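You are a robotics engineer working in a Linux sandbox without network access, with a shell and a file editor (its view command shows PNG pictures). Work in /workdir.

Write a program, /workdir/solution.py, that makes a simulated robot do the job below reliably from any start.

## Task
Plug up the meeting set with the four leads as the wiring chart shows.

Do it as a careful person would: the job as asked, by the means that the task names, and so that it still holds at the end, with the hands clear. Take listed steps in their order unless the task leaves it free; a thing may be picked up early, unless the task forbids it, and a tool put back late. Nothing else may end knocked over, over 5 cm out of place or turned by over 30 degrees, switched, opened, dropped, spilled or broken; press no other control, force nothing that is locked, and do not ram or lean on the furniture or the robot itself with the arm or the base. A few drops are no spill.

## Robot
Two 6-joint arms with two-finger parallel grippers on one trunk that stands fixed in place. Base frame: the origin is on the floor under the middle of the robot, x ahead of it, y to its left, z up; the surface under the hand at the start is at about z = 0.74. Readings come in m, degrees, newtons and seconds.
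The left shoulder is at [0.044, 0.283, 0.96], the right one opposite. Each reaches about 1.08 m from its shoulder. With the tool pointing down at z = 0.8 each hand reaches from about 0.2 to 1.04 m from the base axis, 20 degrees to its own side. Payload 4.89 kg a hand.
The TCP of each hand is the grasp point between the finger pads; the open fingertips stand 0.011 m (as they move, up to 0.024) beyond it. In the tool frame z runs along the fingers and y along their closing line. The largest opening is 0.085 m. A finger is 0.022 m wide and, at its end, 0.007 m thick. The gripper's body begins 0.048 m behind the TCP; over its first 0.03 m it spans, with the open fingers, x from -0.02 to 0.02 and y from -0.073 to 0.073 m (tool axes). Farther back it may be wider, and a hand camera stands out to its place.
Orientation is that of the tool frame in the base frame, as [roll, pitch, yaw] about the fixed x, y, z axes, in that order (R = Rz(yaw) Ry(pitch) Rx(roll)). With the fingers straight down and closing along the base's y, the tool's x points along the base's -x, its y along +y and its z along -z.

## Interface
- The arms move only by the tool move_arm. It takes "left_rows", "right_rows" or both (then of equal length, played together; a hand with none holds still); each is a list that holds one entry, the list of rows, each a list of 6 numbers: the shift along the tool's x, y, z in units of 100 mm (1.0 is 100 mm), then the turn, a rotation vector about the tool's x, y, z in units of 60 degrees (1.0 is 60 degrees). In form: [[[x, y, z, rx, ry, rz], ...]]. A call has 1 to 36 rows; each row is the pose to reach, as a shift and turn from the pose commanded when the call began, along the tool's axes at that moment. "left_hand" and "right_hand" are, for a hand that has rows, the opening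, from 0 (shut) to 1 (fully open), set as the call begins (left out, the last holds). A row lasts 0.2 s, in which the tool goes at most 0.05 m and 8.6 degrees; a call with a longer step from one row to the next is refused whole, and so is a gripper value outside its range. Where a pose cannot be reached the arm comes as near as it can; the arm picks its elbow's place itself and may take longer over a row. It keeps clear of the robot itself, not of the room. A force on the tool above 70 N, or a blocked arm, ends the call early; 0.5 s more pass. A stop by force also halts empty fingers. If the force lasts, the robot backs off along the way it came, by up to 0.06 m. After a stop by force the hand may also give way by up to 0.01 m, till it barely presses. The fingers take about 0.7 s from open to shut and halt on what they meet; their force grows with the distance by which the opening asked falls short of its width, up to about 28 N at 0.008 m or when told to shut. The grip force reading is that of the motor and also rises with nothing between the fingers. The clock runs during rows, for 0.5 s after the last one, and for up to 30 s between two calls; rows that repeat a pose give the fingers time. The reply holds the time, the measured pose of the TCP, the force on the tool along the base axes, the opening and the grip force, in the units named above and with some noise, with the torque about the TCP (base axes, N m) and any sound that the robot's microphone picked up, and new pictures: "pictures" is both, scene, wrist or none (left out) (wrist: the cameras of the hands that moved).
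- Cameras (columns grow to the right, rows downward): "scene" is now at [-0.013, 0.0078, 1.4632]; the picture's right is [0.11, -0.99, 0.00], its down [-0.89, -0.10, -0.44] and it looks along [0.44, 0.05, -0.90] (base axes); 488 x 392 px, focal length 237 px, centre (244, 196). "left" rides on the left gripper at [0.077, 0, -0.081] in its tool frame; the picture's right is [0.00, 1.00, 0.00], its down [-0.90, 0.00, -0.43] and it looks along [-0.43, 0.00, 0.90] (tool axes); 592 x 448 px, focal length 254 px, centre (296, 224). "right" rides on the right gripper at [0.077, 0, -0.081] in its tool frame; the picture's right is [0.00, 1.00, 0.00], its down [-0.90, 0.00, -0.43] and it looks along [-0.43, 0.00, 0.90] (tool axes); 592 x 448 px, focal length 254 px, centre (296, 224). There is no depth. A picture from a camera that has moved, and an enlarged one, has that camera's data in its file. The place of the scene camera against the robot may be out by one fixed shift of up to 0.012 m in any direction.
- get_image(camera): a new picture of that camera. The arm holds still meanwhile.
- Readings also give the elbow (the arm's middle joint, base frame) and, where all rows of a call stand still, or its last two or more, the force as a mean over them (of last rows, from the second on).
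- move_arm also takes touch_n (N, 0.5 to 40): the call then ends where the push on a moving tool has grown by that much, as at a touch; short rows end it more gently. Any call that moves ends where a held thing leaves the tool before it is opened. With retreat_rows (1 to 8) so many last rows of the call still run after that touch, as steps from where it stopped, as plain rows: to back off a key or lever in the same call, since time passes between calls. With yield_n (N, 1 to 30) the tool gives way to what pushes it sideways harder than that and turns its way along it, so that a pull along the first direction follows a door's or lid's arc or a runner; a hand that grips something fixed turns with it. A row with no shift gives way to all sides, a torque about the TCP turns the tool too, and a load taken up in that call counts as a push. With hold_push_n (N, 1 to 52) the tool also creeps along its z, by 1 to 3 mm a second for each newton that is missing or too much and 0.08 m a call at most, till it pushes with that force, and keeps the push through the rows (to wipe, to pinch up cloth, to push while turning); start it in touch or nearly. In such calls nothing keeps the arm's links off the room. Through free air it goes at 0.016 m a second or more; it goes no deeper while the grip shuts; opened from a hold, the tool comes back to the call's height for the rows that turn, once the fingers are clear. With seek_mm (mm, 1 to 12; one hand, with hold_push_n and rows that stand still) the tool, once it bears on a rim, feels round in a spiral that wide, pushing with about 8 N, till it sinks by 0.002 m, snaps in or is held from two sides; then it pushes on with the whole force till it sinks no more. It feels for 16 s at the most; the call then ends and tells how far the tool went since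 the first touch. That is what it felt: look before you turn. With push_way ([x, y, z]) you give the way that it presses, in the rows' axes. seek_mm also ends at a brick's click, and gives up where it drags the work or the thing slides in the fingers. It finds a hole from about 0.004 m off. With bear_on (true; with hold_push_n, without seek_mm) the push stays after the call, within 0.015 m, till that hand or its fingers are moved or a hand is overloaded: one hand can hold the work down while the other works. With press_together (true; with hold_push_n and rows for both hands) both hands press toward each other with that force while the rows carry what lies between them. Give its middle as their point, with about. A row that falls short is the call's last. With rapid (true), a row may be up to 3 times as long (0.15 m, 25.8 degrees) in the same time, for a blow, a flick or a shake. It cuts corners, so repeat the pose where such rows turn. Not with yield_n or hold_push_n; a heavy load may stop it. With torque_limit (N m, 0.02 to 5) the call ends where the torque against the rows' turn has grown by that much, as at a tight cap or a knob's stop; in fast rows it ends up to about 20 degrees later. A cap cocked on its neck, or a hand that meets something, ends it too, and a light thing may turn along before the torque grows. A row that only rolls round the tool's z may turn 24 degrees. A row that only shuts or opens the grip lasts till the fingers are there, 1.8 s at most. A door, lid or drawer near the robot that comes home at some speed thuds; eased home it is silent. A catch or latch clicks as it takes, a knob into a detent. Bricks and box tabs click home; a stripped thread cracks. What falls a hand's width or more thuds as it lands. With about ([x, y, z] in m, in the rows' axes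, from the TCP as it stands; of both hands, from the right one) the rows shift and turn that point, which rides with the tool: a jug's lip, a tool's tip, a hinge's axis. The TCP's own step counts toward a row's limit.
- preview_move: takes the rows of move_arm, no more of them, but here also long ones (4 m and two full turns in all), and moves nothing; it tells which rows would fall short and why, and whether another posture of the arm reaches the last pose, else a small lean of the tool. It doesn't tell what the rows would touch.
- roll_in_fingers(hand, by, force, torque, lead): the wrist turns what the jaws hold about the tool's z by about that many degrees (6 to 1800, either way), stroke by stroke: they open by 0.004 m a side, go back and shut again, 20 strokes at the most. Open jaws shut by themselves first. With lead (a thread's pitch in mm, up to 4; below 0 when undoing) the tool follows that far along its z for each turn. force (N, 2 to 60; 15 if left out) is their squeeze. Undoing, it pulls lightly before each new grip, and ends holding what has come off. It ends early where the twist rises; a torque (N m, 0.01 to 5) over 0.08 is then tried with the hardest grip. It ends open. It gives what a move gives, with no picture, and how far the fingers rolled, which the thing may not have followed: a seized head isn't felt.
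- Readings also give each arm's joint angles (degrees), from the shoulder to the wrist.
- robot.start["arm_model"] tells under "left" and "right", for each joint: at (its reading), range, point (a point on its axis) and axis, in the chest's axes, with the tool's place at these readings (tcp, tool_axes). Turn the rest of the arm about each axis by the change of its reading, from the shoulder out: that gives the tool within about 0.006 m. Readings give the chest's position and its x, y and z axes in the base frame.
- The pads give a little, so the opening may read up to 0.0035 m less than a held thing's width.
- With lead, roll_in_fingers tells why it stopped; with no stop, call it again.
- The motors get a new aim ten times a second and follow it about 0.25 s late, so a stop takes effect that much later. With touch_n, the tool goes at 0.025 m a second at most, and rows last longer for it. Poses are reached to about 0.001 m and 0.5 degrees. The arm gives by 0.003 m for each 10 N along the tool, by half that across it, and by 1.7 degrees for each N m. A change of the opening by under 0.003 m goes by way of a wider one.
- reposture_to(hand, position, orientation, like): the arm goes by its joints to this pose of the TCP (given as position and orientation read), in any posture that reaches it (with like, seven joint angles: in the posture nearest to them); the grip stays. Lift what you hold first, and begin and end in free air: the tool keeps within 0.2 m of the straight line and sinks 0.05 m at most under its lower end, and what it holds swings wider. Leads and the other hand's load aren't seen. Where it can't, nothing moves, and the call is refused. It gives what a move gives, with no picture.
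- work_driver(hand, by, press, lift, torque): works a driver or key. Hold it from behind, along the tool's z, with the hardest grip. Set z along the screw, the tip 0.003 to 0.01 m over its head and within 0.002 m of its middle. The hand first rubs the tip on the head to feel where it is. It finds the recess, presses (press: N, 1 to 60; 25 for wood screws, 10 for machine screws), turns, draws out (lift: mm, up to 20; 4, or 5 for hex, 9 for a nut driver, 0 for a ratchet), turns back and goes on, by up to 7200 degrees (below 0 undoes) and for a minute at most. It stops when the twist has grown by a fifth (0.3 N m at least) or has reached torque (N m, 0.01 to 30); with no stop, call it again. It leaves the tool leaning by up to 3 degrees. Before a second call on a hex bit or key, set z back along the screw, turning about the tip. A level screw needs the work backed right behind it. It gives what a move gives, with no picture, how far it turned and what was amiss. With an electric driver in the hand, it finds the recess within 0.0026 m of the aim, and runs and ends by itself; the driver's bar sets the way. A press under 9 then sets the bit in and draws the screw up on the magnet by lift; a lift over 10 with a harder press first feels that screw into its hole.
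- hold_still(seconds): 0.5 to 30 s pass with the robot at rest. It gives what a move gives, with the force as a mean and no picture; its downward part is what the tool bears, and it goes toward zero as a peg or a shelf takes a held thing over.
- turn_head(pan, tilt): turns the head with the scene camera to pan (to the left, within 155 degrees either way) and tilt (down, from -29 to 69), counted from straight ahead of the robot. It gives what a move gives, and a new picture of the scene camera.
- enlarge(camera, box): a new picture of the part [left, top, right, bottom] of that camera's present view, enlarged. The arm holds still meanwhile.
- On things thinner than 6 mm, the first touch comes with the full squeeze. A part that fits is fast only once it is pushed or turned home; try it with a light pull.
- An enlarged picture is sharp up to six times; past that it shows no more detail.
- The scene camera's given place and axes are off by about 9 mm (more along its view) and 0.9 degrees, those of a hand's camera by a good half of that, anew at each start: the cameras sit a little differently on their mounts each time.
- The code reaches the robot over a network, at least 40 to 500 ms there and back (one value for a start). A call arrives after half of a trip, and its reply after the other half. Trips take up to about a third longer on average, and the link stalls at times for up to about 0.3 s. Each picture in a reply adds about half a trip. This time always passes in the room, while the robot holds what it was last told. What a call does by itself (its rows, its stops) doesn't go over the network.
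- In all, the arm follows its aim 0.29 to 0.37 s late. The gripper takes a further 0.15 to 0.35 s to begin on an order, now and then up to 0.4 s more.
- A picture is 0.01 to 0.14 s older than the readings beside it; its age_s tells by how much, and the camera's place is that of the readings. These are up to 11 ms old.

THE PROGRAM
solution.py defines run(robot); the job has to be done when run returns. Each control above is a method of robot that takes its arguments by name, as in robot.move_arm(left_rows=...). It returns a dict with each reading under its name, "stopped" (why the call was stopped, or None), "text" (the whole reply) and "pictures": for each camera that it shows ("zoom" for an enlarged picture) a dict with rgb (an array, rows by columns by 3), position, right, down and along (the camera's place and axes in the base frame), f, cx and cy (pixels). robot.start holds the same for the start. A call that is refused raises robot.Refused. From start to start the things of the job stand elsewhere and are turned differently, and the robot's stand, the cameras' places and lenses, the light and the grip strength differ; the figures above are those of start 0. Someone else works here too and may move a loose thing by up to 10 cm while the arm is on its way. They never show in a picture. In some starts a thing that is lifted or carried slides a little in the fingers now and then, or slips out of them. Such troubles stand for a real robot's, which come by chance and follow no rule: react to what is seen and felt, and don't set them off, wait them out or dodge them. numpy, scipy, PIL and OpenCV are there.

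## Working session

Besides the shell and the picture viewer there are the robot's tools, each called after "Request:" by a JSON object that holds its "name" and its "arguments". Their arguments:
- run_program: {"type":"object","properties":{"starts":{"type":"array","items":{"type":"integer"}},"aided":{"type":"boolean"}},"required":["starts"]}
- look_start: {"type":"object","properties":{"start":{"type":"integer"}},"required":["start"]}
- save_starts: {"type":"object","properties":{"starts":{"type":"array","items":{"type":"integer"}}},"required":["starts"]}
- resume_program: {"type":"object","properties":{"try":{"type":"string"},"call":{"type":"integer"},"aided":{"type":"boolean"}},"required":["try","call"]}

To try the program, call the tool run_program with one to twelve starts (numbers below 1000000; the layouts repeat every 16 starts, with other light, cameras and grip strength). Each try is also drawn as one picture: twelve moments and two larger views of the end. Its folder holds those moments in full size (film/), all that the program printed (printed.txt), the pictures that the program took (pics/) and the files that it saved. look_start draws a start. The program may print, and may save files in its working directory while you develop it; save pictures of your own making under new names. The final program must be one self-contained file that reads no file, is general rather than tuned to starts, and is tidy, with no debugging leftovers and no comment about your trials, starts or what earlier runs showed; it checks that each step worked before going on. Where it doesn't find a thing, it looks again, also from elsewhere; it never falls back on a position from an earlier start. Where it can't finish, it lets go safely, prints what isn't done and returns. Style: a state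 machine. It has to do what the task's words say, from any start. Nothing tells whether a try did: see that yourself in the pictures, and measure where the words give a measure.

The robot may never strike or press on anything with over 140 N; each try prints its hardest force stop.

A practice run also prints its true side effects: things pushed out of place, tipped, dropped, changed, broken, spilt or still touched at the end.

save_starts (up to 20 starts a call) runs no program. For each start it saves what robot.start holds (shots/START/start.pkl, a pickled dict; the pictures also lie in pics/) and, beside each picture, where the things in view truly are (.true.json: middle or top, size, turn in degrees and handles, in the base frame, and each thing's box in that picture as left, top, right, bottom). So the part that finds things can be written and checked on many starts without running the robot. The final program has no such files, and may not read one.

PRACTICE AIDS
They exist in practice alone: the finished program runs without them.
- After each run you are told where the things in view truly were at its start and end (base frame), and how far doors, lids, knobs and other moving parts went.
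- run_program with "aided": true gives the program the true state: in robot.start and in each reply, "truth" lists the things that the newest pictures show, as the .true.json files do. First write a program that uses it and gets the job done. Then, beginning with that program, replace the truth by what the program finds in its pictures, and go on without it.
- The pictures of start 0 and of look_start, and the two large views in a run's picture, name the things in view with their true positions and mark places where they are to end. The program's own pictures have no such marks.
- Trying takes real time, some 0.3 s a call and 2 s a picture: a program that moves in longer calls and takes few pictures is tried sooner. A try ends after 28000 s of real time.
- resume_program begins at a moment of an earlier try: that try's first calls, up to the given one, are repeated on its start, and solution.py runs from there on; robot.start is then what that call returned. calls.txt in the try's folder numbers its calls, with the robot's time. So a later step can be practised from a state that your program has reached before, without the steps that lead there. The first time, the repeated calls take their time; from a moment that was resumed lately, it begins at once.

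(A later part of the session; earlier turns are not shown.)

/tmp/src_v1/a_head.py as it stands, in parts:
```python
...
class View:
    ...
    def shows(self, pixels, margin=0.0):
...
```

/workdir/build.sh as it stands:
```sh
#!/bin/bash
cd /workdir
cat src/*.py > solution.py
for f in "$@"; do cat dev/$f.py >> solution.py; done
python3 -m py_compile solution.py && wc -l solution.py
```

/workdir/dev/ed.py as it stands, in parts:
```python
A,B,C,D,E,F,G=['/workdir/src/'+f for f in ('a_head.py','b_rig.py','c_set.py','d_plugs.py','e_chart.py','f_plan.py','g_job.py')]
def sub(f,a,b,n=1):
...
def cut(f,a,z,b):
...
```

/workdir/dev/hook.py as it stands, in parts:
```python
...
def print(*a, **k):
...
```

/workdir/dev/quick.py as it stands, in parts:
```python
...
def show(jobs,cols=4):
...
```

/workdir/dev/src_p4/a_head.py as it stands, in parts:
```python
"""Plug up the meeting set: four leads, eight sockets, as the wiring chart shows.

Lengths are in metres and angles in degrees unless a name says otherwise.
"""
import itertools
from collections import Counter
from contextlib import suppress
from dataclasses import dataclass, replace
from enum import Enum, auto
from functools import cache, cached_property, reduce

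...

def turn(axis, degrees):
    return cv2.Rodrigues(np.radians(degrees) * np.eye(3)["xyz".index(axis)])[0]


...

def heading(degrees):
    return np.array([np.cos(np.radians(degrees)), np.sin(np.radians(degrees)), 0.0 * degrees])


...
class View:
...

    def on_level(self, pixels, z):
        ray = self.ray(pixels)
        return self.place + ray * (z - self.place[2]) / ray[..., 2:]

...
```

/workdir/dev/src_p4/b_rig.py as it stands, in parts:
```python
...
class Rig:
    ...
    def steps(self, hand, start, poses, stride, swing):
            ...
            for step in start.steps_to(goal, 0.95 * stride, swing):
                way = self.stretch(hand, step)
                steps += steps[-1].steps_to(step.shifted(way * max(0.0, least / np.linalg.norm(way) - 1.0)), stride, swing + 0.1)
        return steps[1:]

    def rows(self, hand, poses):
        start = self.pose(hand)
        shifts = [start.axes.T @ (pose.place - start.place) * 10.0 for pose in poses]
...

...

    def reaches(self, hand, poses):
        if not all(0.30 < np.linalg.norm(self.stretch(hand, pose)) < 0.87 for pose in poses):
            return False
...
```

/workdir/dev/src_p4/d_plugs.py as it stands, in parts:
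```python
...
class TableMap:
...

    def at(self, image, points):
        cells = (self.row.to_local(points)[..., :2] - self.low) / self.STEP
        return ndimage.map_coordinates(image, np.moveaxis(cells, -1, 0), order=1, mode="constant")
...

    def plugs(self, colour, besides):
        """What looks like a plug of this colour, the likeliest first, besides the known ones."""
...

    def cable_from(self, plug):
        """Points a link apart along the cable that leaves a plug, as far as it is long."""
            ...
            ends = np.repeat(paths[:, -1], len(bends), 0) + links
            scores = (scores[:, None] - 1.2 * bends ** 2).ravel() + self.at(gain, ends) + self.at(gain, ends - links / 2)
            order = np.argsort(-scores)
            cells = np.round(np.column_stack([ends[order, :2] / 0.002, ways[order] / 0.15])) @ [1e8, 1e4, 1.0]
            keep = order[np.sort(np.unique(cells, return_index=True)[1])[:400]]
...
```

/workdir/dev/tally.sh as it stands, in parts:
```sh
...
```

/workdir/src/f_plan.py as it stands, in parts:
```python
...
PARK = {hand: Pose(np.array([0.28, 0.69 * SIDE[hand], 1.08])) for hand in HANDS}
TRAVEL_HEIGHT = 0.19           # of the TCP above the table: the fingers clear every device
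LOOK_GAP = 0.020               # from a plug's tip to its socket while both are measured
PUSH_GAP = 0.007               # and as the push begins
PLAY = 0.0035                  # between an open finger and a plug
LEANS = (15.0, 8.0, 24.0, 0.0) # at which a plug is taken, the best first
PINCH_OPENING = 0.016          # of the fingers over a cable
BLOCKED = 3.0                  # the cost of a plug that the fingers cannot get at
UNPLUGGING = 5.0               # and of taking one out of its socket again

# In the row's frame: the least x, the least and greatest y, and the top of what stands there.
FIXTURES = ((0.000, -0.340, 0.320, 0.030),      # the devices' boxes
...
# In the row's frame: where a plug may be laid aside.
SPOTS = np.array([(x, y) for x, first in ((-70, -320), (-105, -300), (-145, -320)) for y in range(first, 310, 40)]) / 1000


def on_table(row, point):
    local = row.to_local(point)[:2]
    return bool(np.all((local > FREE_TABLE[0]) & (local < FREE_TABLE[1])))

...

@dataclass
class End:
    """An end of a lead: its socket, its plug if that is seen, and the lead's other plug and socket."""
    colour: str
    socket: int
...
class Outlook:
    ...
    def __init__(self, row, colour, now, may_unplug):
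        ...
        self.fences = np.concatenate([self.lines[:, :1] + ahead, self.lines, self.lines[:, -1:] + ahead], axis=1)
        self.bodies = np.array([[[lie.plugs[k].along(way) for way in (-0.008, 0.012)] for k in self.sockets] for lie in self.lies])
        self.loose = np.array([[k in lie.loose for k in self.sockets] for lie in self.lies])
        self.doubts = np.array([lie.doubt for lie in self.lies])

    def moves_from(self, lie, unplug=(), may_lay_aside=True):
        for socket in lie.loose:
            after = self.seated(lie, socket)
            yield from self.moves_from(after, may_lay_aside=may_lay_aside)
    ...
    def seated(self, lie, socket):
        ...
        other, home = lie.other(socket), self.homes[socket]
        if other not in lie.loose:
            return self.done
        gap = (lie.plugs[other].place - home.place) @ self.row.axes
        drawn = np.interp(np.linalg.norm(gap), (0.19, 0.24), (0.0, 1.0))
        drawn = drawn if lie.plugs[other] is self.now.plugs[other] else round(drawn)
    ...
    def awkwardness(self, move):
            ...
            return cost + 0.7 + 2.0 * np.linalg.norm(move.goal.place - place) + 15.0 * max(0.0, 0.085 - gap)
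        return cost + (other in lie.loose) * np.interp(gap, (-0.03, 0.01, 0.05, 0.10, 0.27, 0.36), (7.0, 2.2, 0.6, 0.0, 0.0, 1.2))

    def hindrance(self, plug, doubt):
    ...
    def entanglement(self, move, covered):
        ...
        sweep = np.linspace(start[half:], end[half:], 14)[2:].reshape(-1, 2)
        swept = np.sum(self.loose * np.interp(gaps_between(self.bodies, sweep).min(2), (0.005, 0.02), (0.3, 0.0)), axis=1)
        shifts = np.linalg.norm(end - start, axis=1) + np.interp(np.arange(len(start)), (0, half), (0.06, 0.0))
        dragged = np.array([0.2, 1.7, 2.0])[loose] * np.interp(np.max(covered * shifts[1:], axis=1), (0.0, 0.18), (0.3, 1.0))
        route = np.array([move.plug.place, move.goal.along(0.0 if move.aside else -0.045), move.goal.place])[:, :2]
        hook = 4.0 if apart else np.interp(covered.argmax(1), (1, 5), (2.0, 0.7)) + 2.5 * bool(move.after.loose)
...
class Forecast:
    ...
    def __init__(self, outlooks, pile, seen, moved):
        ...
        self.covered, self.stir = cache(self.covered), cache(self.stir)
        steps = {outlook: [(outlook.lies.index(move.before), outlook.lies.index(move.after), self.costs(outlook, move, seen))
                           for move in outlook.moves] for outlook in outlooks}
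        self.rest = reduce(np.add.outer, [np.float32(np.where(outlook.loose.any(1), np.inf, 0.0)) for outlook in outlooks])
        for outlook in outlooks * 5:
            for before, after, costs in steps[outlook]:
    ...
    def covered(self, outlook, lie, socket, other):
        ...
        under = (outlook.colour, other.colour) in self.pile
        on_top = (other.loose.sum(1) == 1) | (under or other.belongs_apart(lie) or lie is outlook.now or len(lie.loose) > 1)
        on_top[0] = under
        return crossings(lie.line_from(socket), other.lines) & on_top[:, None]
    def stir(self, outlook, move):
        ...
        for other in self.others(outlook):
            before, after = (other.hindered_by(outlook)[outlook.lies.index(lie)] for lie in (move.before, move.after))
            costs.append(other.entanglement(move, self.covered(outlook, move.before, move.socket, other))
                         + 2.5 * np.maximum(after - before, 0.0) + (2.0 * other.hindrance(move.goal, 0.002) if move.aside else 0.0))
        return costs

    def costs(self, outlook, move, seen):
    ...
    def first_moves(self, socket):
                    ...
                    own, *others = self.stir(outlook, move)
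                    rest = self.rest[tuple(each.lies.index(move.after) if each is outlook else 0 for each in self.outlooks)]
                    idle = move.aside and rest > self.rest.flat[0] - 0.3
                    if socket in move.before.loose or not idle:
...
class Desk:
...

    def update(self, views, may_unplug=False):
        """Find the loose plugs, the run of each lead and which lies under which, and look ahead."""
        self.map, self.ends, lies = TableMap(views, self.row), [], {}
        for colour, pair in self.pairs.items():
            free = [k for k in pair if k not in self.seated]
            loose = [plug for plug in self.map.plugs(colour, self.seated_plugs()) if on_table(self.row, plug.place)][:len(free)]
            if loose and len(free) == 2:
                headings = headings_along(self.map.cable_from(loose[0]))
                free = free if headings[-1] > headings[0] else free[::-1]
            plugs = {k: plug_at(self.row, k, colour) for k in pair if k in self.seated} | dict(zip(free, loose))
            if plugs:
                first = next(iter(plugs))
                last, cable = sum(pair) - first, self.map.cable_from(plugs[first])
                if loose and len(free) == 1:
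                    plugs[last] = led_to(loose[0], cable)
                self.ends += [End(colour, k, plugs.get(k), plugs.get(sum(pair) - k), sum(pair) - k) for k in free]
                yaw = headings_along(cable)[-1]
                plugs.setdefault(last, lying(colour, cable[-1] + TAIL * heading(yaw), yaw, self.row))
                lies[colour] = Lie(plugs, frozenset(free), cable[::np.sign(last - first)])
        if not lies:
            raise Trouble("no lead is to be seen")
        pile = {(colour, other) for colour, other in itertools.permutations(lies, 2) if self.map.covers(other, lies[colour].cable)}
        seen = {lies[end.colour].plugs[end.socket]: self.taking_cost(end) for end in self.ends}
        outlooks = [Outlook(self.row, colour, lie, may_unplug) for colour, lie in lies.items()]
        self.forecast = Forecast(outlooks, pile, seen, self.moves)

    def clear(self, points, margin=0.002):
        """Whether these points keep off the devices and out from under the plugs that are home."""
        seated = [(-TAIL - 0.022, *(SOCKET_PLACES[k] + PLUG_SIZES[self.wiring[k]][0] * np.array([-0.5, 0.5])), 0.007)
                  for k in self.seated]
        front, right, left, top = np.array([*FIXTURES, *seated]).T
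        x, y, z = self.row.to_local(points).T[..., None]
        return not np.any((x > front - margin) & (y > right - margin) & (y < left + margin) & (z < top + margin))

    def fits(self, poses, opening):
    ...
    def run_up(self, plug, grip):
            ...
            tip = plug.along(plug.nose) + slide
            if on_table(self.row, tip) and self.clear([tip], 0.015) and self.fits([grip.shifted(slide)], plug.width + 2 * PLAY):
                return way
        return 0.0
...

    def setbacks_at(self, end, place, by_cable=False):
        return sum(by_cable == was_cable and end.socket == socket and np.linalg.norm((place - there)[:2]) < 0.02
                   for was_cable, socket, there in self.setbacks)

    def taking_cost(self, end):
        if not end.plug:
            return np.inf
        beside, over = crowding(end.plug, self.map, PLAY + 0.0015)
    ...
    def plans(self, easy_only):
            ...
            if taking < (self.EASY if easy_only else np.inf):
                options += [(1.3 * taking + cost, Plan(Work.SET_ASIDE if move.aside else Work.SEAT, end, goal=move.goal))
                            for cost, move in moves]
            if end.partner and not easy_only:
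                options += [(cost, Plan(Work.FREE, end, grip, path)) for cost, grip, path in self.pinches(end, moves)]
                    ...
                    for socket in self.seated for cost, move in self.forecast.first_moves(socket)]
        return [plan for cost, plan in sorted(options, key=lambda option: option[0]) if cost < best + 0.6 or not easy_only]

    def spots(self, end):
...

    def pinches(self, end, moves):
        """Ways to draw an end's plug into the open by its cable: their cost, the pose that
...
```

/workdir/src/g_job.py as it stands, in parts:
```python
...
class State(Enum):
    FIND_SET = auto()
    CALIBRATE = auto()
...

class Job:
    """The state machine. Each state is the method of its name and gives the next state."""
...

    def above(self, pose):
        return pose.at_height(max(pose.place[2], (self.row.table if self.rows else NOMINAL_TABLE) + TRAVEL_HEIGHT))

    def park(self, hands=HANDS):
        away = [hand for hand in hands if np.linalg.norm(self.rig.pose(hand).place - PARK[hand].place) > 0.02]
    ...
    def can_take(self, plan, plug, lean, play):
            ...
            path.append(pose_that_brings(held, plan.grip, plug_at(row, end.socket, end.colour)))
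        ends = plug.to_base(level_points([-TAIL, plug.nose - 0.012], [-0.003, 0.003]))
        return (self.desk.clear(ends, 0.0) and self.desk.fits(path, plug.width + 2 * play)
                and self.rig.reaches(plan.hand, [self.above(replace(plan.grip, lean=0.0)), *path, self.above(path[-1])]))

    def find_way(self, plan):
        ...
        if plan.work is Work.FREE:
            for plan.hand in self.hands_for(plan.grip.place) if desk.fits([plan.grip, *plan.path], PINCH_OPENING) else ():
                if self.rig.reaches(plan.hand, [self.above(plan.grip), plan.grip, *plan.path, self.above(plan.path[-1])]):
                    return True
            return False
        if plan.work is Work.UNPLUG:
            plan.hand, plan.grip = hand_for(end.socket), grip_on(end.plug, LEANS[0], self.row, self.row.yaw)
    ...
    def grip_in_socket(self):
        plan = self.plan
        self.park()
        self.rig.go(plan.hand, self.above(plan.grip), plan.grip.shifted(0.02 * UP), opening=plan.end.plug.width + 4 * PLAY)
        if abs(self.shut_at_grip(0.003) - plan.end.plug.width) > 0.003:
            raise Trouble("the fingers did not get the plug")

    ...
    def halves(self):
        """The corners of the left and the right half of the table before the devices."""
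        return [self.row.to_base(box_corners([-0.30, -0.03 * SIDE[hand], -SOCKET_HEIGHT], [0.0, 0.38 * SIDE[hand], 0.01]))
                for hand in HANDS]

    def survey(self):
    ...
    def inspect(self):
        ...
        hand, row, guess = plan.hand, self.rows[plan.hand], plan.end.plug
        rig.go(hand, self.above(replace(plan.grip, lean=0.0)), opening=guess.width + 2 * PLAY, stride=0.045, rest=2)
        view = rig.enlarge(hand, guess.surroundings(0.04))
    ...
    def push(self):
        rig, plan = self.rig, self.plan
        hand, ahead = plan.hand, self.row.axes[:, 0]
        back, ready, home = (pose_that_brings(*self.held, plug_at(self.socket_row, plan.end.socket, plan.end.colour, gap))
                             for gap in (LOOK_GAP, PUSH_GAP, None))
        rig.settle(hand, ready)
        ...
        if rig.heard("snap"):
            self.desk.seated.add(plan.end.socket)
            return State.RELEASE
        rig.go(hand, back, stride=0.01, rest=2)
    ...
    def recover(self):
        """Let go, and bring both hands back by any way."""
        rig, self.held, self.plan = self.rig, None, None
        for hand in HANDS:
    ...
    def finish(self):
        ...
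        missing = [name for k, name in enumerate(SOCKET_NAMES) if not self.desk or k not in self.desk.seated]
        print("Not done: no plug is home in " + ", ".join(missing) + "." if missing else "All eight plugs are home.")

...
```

```bash
cd /workdir && python3 - <<'E'
import sys; sys.path.insert(0,'dev')
from ed import *
# ---- head
cut(A,'"""Plug up','import itertools','''"""Plug up the meeting set: four leads, eight sockets, as the wiring chart shows.

The program finds the row of devices, calibrates the hand cameras on its sockets and reads the
chart. Then, round by round, it maps the leads, plans an order in which they neither bury nor hook
each other, and makes the first move of that plan: it takes one plug home or lays it aside. It
ends when a close look finds every plug home. `Job` is the state machine.

Lengths are in metres and angles in degrees unless a name says otherwise.
"""
''')
sub(A,'''def turn(axis, degrees):''','''def turn(axis, degrees):
    """The matrix of a turn about "x", "y" or "z"."""''')
sub(A,'''def heading(degrees):''','''def heading(degrees):
    """The level unit vector of this yaw."""''')
sub(A,'''    def on_level(self, pixels, z):''','''    def on_level(self, pixels, z):
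        """The points at this height that the pixels show."""''')
# ---- rig
sub(B,'''                way = self.stretch(hand, step)
                steps += steps[-1].steps_to(step.shifted(way * max(0.0, least / np.linalg.norm(way) - 1.0)), stride, swing + 0.1)
''','''                way = self.stretch(hand, step)
                outward = way * max(0.0, least / np.linalg.norm(way) - 1.0)
                steps += steps[-1].steps_to(step.shifted(outward), stride, swing + 0.1)
''')
sub(B,'''    def rows(self, hand, poses):''','''    def rows(self, hand, poses):
        """The poses in the form that move_arm takes."""''')
sub(B,'''    def reaches(self, hand, poses):''','''    def reaches(self, hand, poses):
        """Whether the arm can go through these poses."""''')
# ---- plugs
cut(D,'''    def plugs(self, colour, besides):''','''    def cable_from(self, plug):''','''    def likeness(self, tint, width, middles, yaws):
        """For each of these middles and headings, how well a plug and its cable fit the colour."""
        turns = np.array([turn("z", yaw) for yaw in yaws])

        def share(part):
            return self.at(tint, middles[:, None, None] + np.einsum("yij,pj->ypi", turns, part)).mean(-1)

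        body = level_points(np.linspace(-0.013, 0.013, 7), np.linspace(0.002 - width / 2, width / 2 - 0.002, 4))
        boot = level_points(np.linspace(-0.028, -0.020, 4), [-0.001, 0.001])
        beside = level_points(np.linspace(-0.012, 0.012, 5), [-0.005 - width / 2, 0.005 + width / 2])
        shoulders = level_points([-0.021, -0.024], [-0.008, 0.008])
        ahead = level_points([0.020, 0.023, 0.026], [-0.005, 0.0, 0.005])
        cables = [np.array([[-TAIL - way, bend * way ** 2 / 2, 0.0] for way in (0.012, 0.020, 0.028)])
                  for bend in np.linspace(-24.0, 24.0, 7)]
        return (share(body) + 0.3 * share(boot) + 0.4 * np.max([share(cable) for cable in cables], 0)
                - 0.6 * share(beside) - 0.3 * share(shoulders) - 0.4 * share(ahead))

    def plugs(self, colour, besides):
        """What looks like a plug of this colour, the likeliest first, besides the known ones."""
        known = [self.shows_at(plug.place) for plug in besides if plug.colour == colour]
        disc = cv2.getStructuringElement(cv2.MORPH_ELLIPSE, (9, 9))
        bridged = cv2.morphologyEx(self.tints[colour], cv2.MORPH_CLOSE, disc)
        tint = np.maximum(self.tints[colour], np.minimum(bridged, self.others[colour]))
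        thick = cv2.distanceTransform((tint > 0.45).astype(np.uint8), cv2.DIST_L2, 5) * self.STEP
        labels, count = ndimage.label(thick > 0.0046)
        broad = cv2.dilate((thick > 0.017).astype(np.uint8), np.ones((61, 61), np.uint8)) > 0
        yaws, found = np.arange(0.0, 360.0, 7.5), []
        for label in range(1, count + 1):
            core = (labels == label) & ~broad
            if core.sum() < 12:
                continue
            middles = self.points[core][::max(2, core.sum() // 100)]
            score = self.likeness(tint, PLUG_SIZES[colour][0], middles, yaws)
            for _ in range(2):
                i, k = np.unravel_index(score.argmax(), score.shape)
                if score[i, k] > 0.75 and all(np.linalg.norm(middles[i] - place) > 0.018 for place in known):
                    found.append((score[i, k], lying(colour, middles[i], yaws[k], self.row)))
                ends = middles[i] + np.outer([-0.025, 0.015], heading(yaws[k]))
                score[distance_to_segment(middles, *ends) < 0.011] = 0.0
        return [plug for _, plug in sorted(found, key=lambda item: -item[0])]

''')
sub(D,'''            scores = (scores[:, None] - 1.2 * bends ** 2).ravel() + self.at(gain, ends) + self.at(gain, ends - links / 2)
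''','''            scores = (scores[:, None] - 1.2 * bends ** 2).ravel()
            scores = scores + self.at(gain, ends) + self.at(gain, ends - links / 2)
''')
sub(D,'''    def at(self, image, points):''','''    def at(self, image, points):
        """The values of one of the map's images at these points of the base frame."""''')
# ---- planning
cut(F,'''TRAVEL_HEIGHT = ''','''# In the row's frame: the least x''','''TRAVEL_HEIGHT = 0.19              # of the TCP above the table: the fingers clear every device
LOOK_GAP = 0.020                  # from a plug's tip to its socket while both are measured
PUSH_GAP = 0.007                  # and as the push begins
PLAY = 0.0035                     # between an open finger and a plug
LEANS = (15.0, 8.0, 24.0, 0.0)    # at which a plug is taken, the best first
PINCH_OPENING = 0.016             # of the fingers over a cable
BLOCKED = 3.0                     # the cost of a plug that the fingers cannot get at
UNPLUGGING = 5.0                  # and of taking one out of its socket again

''')
sub(F,'''SPOTS = np.array([(x, y) for x, first in ((-70, -320), (-105, -300), (-145, -320)) for y in range(first, 310, 40)]) / 1000
''','''SPOTS = np.array([(x, y) for x, first in ((-70, -320), (-105, -300), (-145, -320))
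                  for y in range(first, 310, 40)]) / 1000
''')
sub(F,'''        self.bodies = np.array([[[lie.plugs[k].along(way) for way in (-0.008, 0.012)] for k in self.sockets] for lie in self.lies])
''','''        self.bodies = np.array([[[lie.plugs[k].along(way) for way in (-0.008, 0.012)] for k in self.sockets]
                                for lie in self.lies])
''')
sub(F,'''    def moves_from(self, lie, unplug=(), may_lay_aside=True):
''','''    def moves_from(self, lie, unplug=(), may_lay_aside=True):
        """The moves of this lie and of all that follow from it, with one plug laid aside at most."""
''')
sub(F,'''        return cost + (other in lie.loose) * np.interp(gap, (-0.03, 0.01, 0.05, 0.10, 0.27, 0.36), (7.0, 2.2, 0.6, 0.0, 0.0, 1.2))
''','''        if other not in lie.loose:
            return cost
        return cost + np.interp(gap, (-0.03, 0.01, 0.05, 0.10, 0.27, 0.36), (7.0, 2.2, 0.6, 0.0, 0.0, 1.2))
''')
sub(F,'''        swept = np.sum(self.loose * np.interp(gaps_between(self.bodies, sweep).min(2), (0.005, 0.02), (0.3, 0.0)), axis=1)
''','''        nearest = gaps_between(self.bodies, sweep).min(2)
        swept = np.sum(self.loose * np.interp(nearest, (0.005, 0.02), (0.3, 0.0)), axis=1)
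''')
sub(F,'''        dragged = np.array([0.2, 1.7, 2.0])[loose] * np.interp(np.max(covered * shifts[1:], axis=1), (0.0, 0.18), (0.3, 1.0))
''','''        pull = np.interp(np.max(covered * shifts[1:], axis=1), (0.0, 0.18), (0.3, 1.0))
        dragged = np.array([0.2, 1.7, 2.0])[loose] * pull
''')
sub(F,'''        steps = {outlook: [(outlook.lies.index(move.before), outlook.lies.index(move.after), self.costs(outlook, move, seen))
                           for move in outlook.moves] for outlook in outlooks}
        self.rest = reduce(np.add.outer, [np.float32(np.where(outlook.loose.any(1), np.inf, 0.0)) for outlook in outlooks])
''','''        steps = {outlook: [(*map(outlook.lies.index, (move.before, move.after)), self.costs(outlook, move, seen))
                           for move in outlook.moves] for outlook in outlooks}
        unfinished = [np.float32(np.where(outlook.loose.any(1), np.inf, 0.0)) for outlook in outlooks]
        self.rest = reduce(np.add.outer, unfinished)
''')
sub(F,'''        on_top = (other.loose.sum(1) == 1) | (under or other.belongs_apart(lie) or lie is outlook.now or len(lie.loose) > 1)
''','''        earlier = under or other.belongs_apart(lie) or lie is outlook.now or len(lie.loose) > 1
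        on_top = (other.loose.sum(1) == 1) | earlier
''')
sub(F,'''            before, after = (other.hindered_by(outlook)[outlook.lies.index(lie)] for lie in (move.before, move.after))
            costs.append(other.entanglement(move, self.covered(outlook, move.before, move.socket, other))
                         + 2.5 * np.maximum(after - before, 0.0) + (2.0 * other.hindrance(move.goal, 0.002) if move.aside else 0.0))
''','''            before, after = (other.hindered_by(outlook)[outlook.lies.index(lie)] for lie in (move.before, move.after))
            tangle = other.entanglement(move, self.covered(outlook, move.before, move.socket, other))
            crowd = other.hindrance(move.goal, 0.002) if move.aside else 0.0
            costs.append(tangle + 2.5 * np.maximum(after - before, 0.0) + 2.0 * crowd)
''')
sub(F,'''                    rest = self.rest[tuple(each.lies.index(move.after) if each is outlook else 0 for each in self.outlooks)]
''','''                    lies = tuple(each.lies.index(move.after) if each is outlook else 0 for each in self.outlooks)
                    rest = self.rest[lies]
''')
cut(F,'''    def update(self, views, may_unplug=False):''','''    def clear(self, points''','''    def update(self, views, may_unplug=False):
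        """Map the leads, see which lies under which, and look ahead."""
        self.map, self.ends = TableMap(views, self.row), []
        lies = {colour: lie for colour in COLOURS if (lie := self.trace(colour))}
        if not lies:
            raise Trouble("no lead is to be seen")
        pile = {(colour, other) for colour, other in itertools.permutations(lies, 2)
                if self.map.covers(other, lies[colour].cable)}
        seen = {lies[end.colour].plugs[end.socket]: self.taking_cost(end) for end in self.ends}
        outlooks = [Outlook(self.row, colour, lie, may_unplug) for colour, lie in lies.items()]
        self.forecast = Forecast(outlooks, pile, seen, self.moves)

    def trace(self, colour):
        """How a lead lies, or None if neither of its plugs shows. Notes its loose ends. Each of
        them gets the socket that it reaches without a twist in the cable."""
        pair = self.pairs[colour]
        free = [k for k in pair if k not in self.seated]
        loose = [plug for plug in self.map.plugs(colour, self.seated_plugs()) if on_table(self.row, plug.place)]
        if loose and len(free) == 2:
            headings = headings_along(self.map.cable_from(loose[0]))
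            free = free if headings[-1] > headings[0] else free[::-1]
        plugs = {k: plug_at(self.row, k, colour) for k in pair if k in self.seated} | dict(zip(free, loose))
        if not plugs:
            return None
        first = next(iter(plugs))
        last, cable = sum(pair) - first, self.map.cable_from(plugs[first])
        if loose and len(free) == 1:
            plugs[last] = led_to(loose[0], cable)
        self.ends += [End(colour, k, plugs.get(k), plugs.get(sum(pair) - k), sum(pair) - k) for k in free]
        yaw = headings_along(cable)[-1]
        plugs.setdefault(last, lying(colour, cable[-1] + TAIL * heading(yaw), yaw, self.row))
        return Lie(plugs, frozenset(free), cable[::np.sign(last - first)])

''')
sub(F,'''            if on_table(self.row, tip) and self.clear([tip], 0.015) and self.fits([grip.shifted(slide)], plug.width + 2 * PLAY):
''','''            if (on_table(self.row, tip) and self.clear([tip], 0.015)
                    and self.fits([grip.shifted(slide)], plug.width + 2 * PLAY)):
''')
sub(F,'''    def setbacks_at(self, end, place, by_cable=False):
''','''    def setbacks_at(self, end, place, by_cable=False):
        """How often a plan that took this end at this place has failed."""
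''')
sub(F,'''    def taking_cost(self, end):
''','''    def taking_cost(self, end):
        """How hard it is to get the fingers on an end's plug as it lies."""
''')
sub(F,'''                options += [(1.3 * taking + cost, Plan(Work.SET_ASIDE if move.aside else Work.SEAT, end, goal=move.goal))
                            for cost, move in moves]
''','''                for cost, move in moves:
                    work = Work.SET_ASIDE if move.aside else Work.SEAT
                    options.append((1.3 * taking + cost, Plan(work, end, goal=move.goal)))
''')
sub(F,'''        return [plan for cost, plan in sorted(options, key=lambda option: option[0]) if cost < best + 0.6 or not easy_only]
''','''        options.sort(key=lambda option: option[0])
        return [plan for cost, plan in options if cost < best + 0.6 or not easy_only]
''')
cut(F,'''    def pinches(self, end, moves):''',None,'''    def can_pinch(self, end, stretch, yaw):
        """Whether the fingers get an end's cable alone in the middle of this stretch of five points."""
        place = stretch[2]
        own = self.map.at(self.map.tints[end.colour], stretch[1:-1]).min()
        beside = self.map.cover(finger_marks(place, yaw, 0.0055, PINCH_OPENING / 2 + 0.008))
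        return (own >= 0.4 and beside <= 0.02 and not self.map.cover(stretch, but=end.colour)
                and on_table(self.row, place) and not self.setbacks_at(end, place, by_cable=True))

    def drawing(self, colour, grip, goal, cable_yaw):
        """The cost and the poses of drawing a pinched cable to a goal, over any lead in between."""
        drawn = grip.shifted(0.008 * UP - 0.025 * heading(cable_yaw))
        route = np.linspace([grip.place, drawn.place], [drawn.place, goal.place], 20).reshape(-1, 1, 3)
        fingers = level_points(*np.linspace([-0.011] * 2, 0.011, 5).T)
        crossed = self.map.cover(route + fingers, but=colour) > 0.0
        high = grip.place[2] + (0.035 if crossed else 0.015)
        cost = 1.0 + 2.0 * crossed + 60.0 * max(0.0, 0.045 - np.linalg.norm((goal.place - grip.place)[:2]))
        return cost, [grip.shifted(0.006 * UP), drawn, drawn.at_height(high), goal.at_height(high), goal]

    def pinches(self, end, moves):
        """Ways to draw an end's plug into the open by its cable: their cost, the pose that
        pinches the cable and the poses that follow."""
        cable = self.map.cable_from(end.partner)
        way, headings = way_along(cable), headings_along(cable)
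        length = CABLE_LENGTH
        if end.plug:
            k, gap = arrival(cable, end.plug.along(-TAIL))
            length = way[k] + gap if gap < 0.04 else length
        lays = [(cost, move.after.cable[::-end.outward]) for cost, move in moves if move.aside]
        low = self.row.table + FINGER_REACH + 0.0008
        for k in np.flatnonzero((way > 0.10) & (way < length - 0.010)):
            if not self.can_pinch(end, cable[k - 2:k + 3], headings[k]):
                continue
            rest, slack = length - way[k], max(0.8 * way[k], np.linalg.norm(cable[k] - cable[0]))
            for cost, laid in lays:
                laid_way, laid_headings = way_along(laid), headings_along(laid)
                j = np.abs(laid_way[-1] - laid_way - rest).argmin()
                swing = (laid_headings[j] - laid_headings[0]) - (headings[k] - headings[0])
                swing += wrap(laid_headings[j] - headings[k] - swing)
                yaw = wrap(2.0 * headings[k] + swing) / 2 - swing / 2
                grip, goal = Pose(cable[k], yaw).at_height(low), Pose(laid[j], yaw + swing).at_height(low + 0.003)
                if on_table(self.row, goal.place):
                    effort, path = self.drawing(end.colour, grip, goal, headings[k])
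                    yield cost + effort + 14.0 * rest, grip, [tethered(pose, cable[0], slack) for pose in path]


''')
sub(F,'''@dataclass
class Plan:
    work: Work''','''@dataclass
class Plan:
    """One round's work on an end, and how it is done."""
    work: Work''')
sub(F,'''def on_table(row, point):
''','''def on_table(row, point):
    """Whether a point is over the free table before the devices."""
''')
# ---- job
sub(G,'''        ends = plug.to_base(level_points([-TAIL, plug.nose - 0.012], [-0.003, 0.003]))
        return (self.desk.clear(ends, 0.0) and self.desk.fits(path, plug.width + 2 * play)
                and self.rig.reaches(plan.hand, [self.above(replace(plan.grip, lean=0.0)), *path, self.above(path[-1])]))
''','''        ends = plug.to_base(level_points([-TAIL, plug.nose - 0.012], [-0.003, 0.003]))
        return (self.desk.clear(ends, 0.0) and self.desk.fits(path, plug.width + 2 * play)
                and self.rig.reaches(plan.hand, [self.over_grip(plan), *path, self.above(path[-1])]))
''')
sub(G,'''    def park(self, hands=HANDS):''','''    def over_grip(self, plan):
        return self.above(replace(plan.grip, lean=0.0))

    def park(self, hands=HANDS):''')
sub(G,'''        rig.go(hand, self.above(replace(plan.grip, lean=0.0)), opening=''','''        rig.go(hand, self.over_grip(plan), opening=''')
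sub(G,'''    def above(self, pose):
''','''    def above(self, pose):
        """The pose, raised to where the hand clears everything on the table."""
''')
sub(G,'''            for plan.hand in self.hands_for(plan.grip.place) if desk.fits([plan.grip, *plan.path], PINCH_OPENING) else ():
                if self.rig.reaches(plan.hand, [self.above(plan.grip), plan.grip, *plan.path, self.above(plan.path[-1])]):
                    return True
            return False
''','''            path = [plan.grip, *plan.path]
            if not desk.fits(path, PINCH_OPENING):
                return False
            way = [self.above(path[0]), *path, self.above(path[-1])]
            plan.hand = next((hand for hand in self.hands_for(plan.grip.place) if self.rig.reaches(hand, way)), None)
            return plan.hand is not None
''')
sub(G,'''        plan = self.plan
        self.park()
        self.rig.go(plan.hand, self.above(plan.grip), plan.grip.shifted(0.02 * UP), opening=plan.end.plug.width + 4 * PLAY)
        if abs(self.shut_at_grip(0.003) - plan.end.plug.width) > 0.003:
''','''        plan, width = self.plan, self.plan.end.plug.width
        self.park()
        self.rig.go(plan.hand, self.above(plan.grip), plan.grip.shifted(0.02 * UP), opening=width + 4 * PLAY)
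        if abs(self.shut_at_grip(0.003) - width) > 0.003:
''')
sub(G,'''        return [self.row.to_base(box_corners([-0.30, -0.03 * SIDE[hand], -SOCKET_HEIGHT], [0.0, 0.38 * SIDE[hand], 0.01]))
                for hand in HANDS]
''','''        corners = box_corners([-0.30, -0.03, -SOCKET_HEIGHT], [0.0, 0.38, 0.01])
        return [self.row.to_base(corners * [1.0, SIDE[hand], 1.0]) for hand in HANDS]
''')
sub(G,'''        hand, ahead = plan.hand, self.row.axes[:, 0]
        back, ready, home = (pose_that_brings(*self.held, plug_at(self.socket_row, plan.end.socket, plan.end.colour, gap))
''','''        hand, end, ahead = plan.hand, plan.end, self.row.axes[:, 0]
        back, ready, home = (pose_that_brings(*self.held, plug_at(self.socket_row, end.socket, end.colour, gap))
''')
sub(G,'''            self.desk.seated.add(plan.end.socket)
            return State.RELEASE''','''            self.desk.seated.add(end.socket)
            return State.RELEASE''')
# what each state does, beside its name
cut(G,'''    FIND_SET = auto()''','''class Job:''','''    FIND_SET = auto()          # find the row of devices with the head's camera
    CALIBRATE = auto()         # measure the row and each hand's camera on the sockets
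    READ_CHART = auto()        # learn which lead belongs in which socket
    SURVEY = auto()            # map the leads with the head's camera
    LOOK_CLOSELY = auto()      # check the sockets and map the leads with the hands' cameras
    CHOOSE = auto()            # pick the next plan that an arm can carry out
    INSPECT = auto()           # measure the plug from just above it
    GRASP = auto()             # shut the fingers on it
    CARRY = auto()             # bring it before its socket
    ALIGN = auto()             # measure plug and socket in one picture
    PUSH = auto()              # push it in till it snaps
    PRESS = auto()             # set a plug straight that sits askew in its socket
    UNPLUG = auto()            # take a plug out that keeps another out of reach
    LAY_DOWN = auto()          # lay the held plug on a free place
    PINCH = auto()             # take the cable of a plug that the fingers cannot get at
    DRAW = auto()              # draw that plug into the open
    RELEASE = auto()           # open the fingers and rise
    RECOVER = auto()           # after a failed step: let go and bring the hands back
    FINISH = auto()            # park the hands and tell how far the job got


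''')
sub(G,'''        """Let go, and bring both hands back by any way."""
''','')
sub(G,'''        print("Not done: no plug is home in " + ", ".join(missing) + "." if missing else "All eight plugs are home.")''','''        print(f"Not done: no plug is home in {', '.join(missing)}." if missing else "All eight plugs are home.")''')
E
./build.sh; grep -n '.\{121,\}' src/*.py | cut -c1-175; cat dev/t_plan.py; dev/tally.sh p4
```

```text
1765 solution.py
import os; os.environ['OMP_NUM_THREADS']=os.environ['OPENBLAS_NUM_THREADS']='1'
exec(open('/workdir/dev/lib.py').read())
h=open('/workdir/dev/hook.py').read(); exec(h[h.index('def _mv'):h.index('class _Spy')])
for f in sys.argv[1:]:
    if not f.endswith('.pkl'): f=sorted(glob.glob(f+'/desk*.pkl'))[0]
    t=time.process_time(); d=desk_of(f); t=time.process_time()-t
    print(f[-30:],'%.1fs'%t,d.forecast.rest.shape,[len(o.moves) for o in d.forecast.outlooks]); print(_story(d))
p4: 30/30 ok, clean 23, rounds 11.7 troubles 0.7 free 0.23 aside 2.77 pops 0.10 cpu 86  failed:
```

```bash
cd /workdir && cat dev/lib.py | head -40; cat dev/p4.out | tail -18; pgrep -af sim.py
```

```text
import sys,glob,time,json,pickle; sys.path.insert(0,'/workdir/dev')
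from geo import load
from mont import mont
exec(''.join(open(f).read() for f in sorted(glob.glob('/workdir/src/[a-e]_*.py'))))
np.set_printoptions(suppress=True,linewidth=200,precision=4)
CALS=pickle.load(open('/workdir/dev/cals.pkl','rb'))
DIRS=sorted(glob.glob('/workdir/runs/009_*')+glob.glob('/workdir/runs/010_*'))
def true_plugs(n):
    t=json.load(open('/workdir/shots/%d/pics/000_scene.true.json'%(n%16)))
    t=t if isinstance(t,list) else t.get('things',t)
    return [x for x in t if 'plug' in x['name']]
def overlay(view,plug,scale=1,held=False):
    im=np.ascontiguousarray(view.rgb[:,:,::-1])
    if scale!=1: im=cv2.resize(im,None,fx=scale,fy=scale,interpolation=cv2.INTER_CUBIC)
    pts,_=outline_of(plug,view,held)
    for u,v in view.project(plug.to_base(pts))*scale: cv2.circle(im,(int(u),int(v)),1,(255,0,255),-1)
    u,v=view.project(plug.along(plug.nose))*scale; cv2.circle(im,(int(u),int(v)),3,(255,255,0),1)
    return im
exec(open('/workdir/src/f_plan.py').read())
import re
def episodes(d):
    """zoom pictures of the hands with the state in which they were taken"""
    fault,rows,wiring=pickle.load(open(d+'/cal.pkl','rb'))
    zs=sorted(glob.glob(d+'/pics/*zoom.png')); out=[]; k=0; state=None; cur=None
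    for l in open(d+'/log.txt'):
        if re.match(r'[A-Z_]+ \(t=',l): state=l.split()[0]; cur=None
        m=re.match(r'    #\d+ t\S+ ([lr]) n\d+ \[(.*?)\] \[(.*?)\]',l)
        if m: last=m
        m=re.match(r'    #(\d+) enlarge (\w+)',l)
        if m:
            cur=dict(state=state,file=zs[k],cam=m[2],call=int(m[1]),truth=[],fits=[]); k+=1
            if m[2]!='scene':
                cur['row']=Row(*rows[m[2]]); cur['fault']=fault[m[2]]
                cur['pose']=Pose.from_axes(cur['row'].to_base(np.array(last[2].split(),float)/1000),Rotation.from_euler('xyz',eval(last[3]),degrees=True).as_matrix(),0)
            else: cur['fault']=fault['scene']
            out.append(cur)
        m=re.match(r'      truth \[(.*?)\] yaw (\S+) tilt (\S+)',l)
        if m and cur: cur['truth'].append((np.array(m[1].split(),float),float(m[2]),float(m[3])))
        m=re.match(r'      fit n=\d (\w+) \[(.*?)\] \[(.*?)\] share (\S+)',l)
        if m and cur: cur['fits'].append((m[1],np.array(m[2].split(),float)/1000,np.array(m[3].split(),float),float(m[4])))
12 ok home 8 rounds 13 troubles 0 free 2 aside 3 pops 0 slips 0 cpu 108 steps 36087 
13 ok home 8 rounds 8 troubles 0 free 0 aside 0 pops 0 slips 0 cpu 54 steps 22815 
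14 ok home 8 rounds 11 troubles 0 free 0 aside 3 pops 0 slips 0 cpu 87 steps 31407 
15 ok home 8 rounds 12 troubles 0 free 0 aside 4 pops 0 slips 0 cpu 73 steps 31280 
1000 ok home 8 rounds 11 troubles 0 free 0 aside 3 pops 0 slips 0 cpu 93 steps 28891 
1001 ok home 8 rounds 14 troubles 3 free 1 aside 2 pops 0 slips 1 cpu 120 steps 32377 
1002 ok home 8 rounds 14 troubles 2 free 1 aside 2 pops 1 slips 1 cpu 112 steps 38705 
1003 ok home 8 rounds 13 troubles 0 free 0 aside 5 pops 0 slips 0 cpu 96 steps 36266 
1004 ok home 8 rounds 13 troubles 1 free 0 aside 4 pops 0 slips 1 cpu 102 steps 36183 
1005 ok home 8 rounds 10 troubles 0 free 0 aside 2 pops 0 slips 0 cpu 75 steps 27129 
1006 ok home 8 rounds 13 troubles 1 free 1 aside 2 pops 1 slips 0 cpu 111 steps 33399 
1007 ok home 8 rounds 10 troubles 0 free 0 aside 2 pops 0 slips 0 cpu 73 steps 29400 
1008 ok home 8 rounds 13 troubles 1 free 0 aside 5 pops 0 slips 1 cpu 82 steps 35037 
1009 ok home 8 rounds 11 troubles 0 free 1 aside 2 pops 0 slips 0 cpu 85 steps 29202 
1010 ok home 8 rounds 14 troubles 1 free 0 aside 5 pops 0 slips 0 cpu 118 steps 38864 
1011 ok home 8 rounds 11 troubles 0 free 0 aside 3 pops 0 slips 0 cpu 73 steps 30157 
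1012 ok home 8 rounds 9 troubles 0 free 0 aside 1 pops 0 slips 0 cpu 75 steps 27723 
1013 ok home 8 rounds 11 troubles 0 free 0 aside 3 pops 0 slips 0 cpu 83 steps 29904 
```

```bash
cd /workdir && cat > dev/t_same.py <<'E'
"""python3 dev/t_same.py SRC_A SRC_B files: are the plans the same?"""
import os; os.environ['OMP_NUM_THREADS']=os.environ['OPENBLAS_NUM_THREADS']='1'
import sys,glob,pickle,numpy as np
def load(src):
    g={'__name__':'__main__'}; exec(''.join(open(f).read() for f in sorted(glob.glob(src+'/[a-z]_*.py'))),g); return g
def plans(g,f):
    views,row,wiring,seated,setbacks,moves=pickle.load(open(f,'rb'))
    d=g['Desk'](g['Row'](*row),wiring); d.seated=set(seated); d.setbacks=setbacks; d.moves.update(moves)
    d.update([g['View'](*v) for v in views],True)
    return [(p.work.name,p.end.socket,p.goal and tuple(np.round(p.goal.place,4)),p.path and tuple(np.round(np.concatenate([[*q.place,q.yaw] for q in p.path]),4))) for e in (True,False) for p in d.plans(e)]
a,b=load(sys.argv[1]),load(sys.argv[2])
for f in sys.argv[3:]:
    x,y=plans(a,f),plans(b,f); print(f[-32:],len(x),len(y),x==y,set(x)==set(y),sum(p[0]=='FREE' for p in x),flush=True)
E
python3 dev/t_same.py dev/src_p4 src $(ls runs/032_start68/desk*.pkl | sed -n '1p;5p;8p;10p;13p;15p') $(ls runs/032_start89/desk*.pkl | sed -n '1p;4p')
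```

```text
runs/032_start68/desk0022.pkl 1609 1609 True True 1526
runs/032_start68/desk0097.pkl 965 965 True True 912
runs/032_start68/desk0147.pkl 672 672 True True 641
runs/032_start68/desk0172.pkl 458 458 True True 433
runs/032_start68/desk0215.pkl 395 395 True True 372
runs/032_start68/desk0245.pkl 321 321 True True 300
runs/032_start89/desk0022.pkl 1498 1498 True True 1425
runs/032_start89/desk0074.pkl 1458 1458 True True 1390
```

```bash
cd /workdir && rm -rf dev/src_p5; cp -r src dev/src_p5; ./build.sh hook
```

```text
1910 solution.py
```

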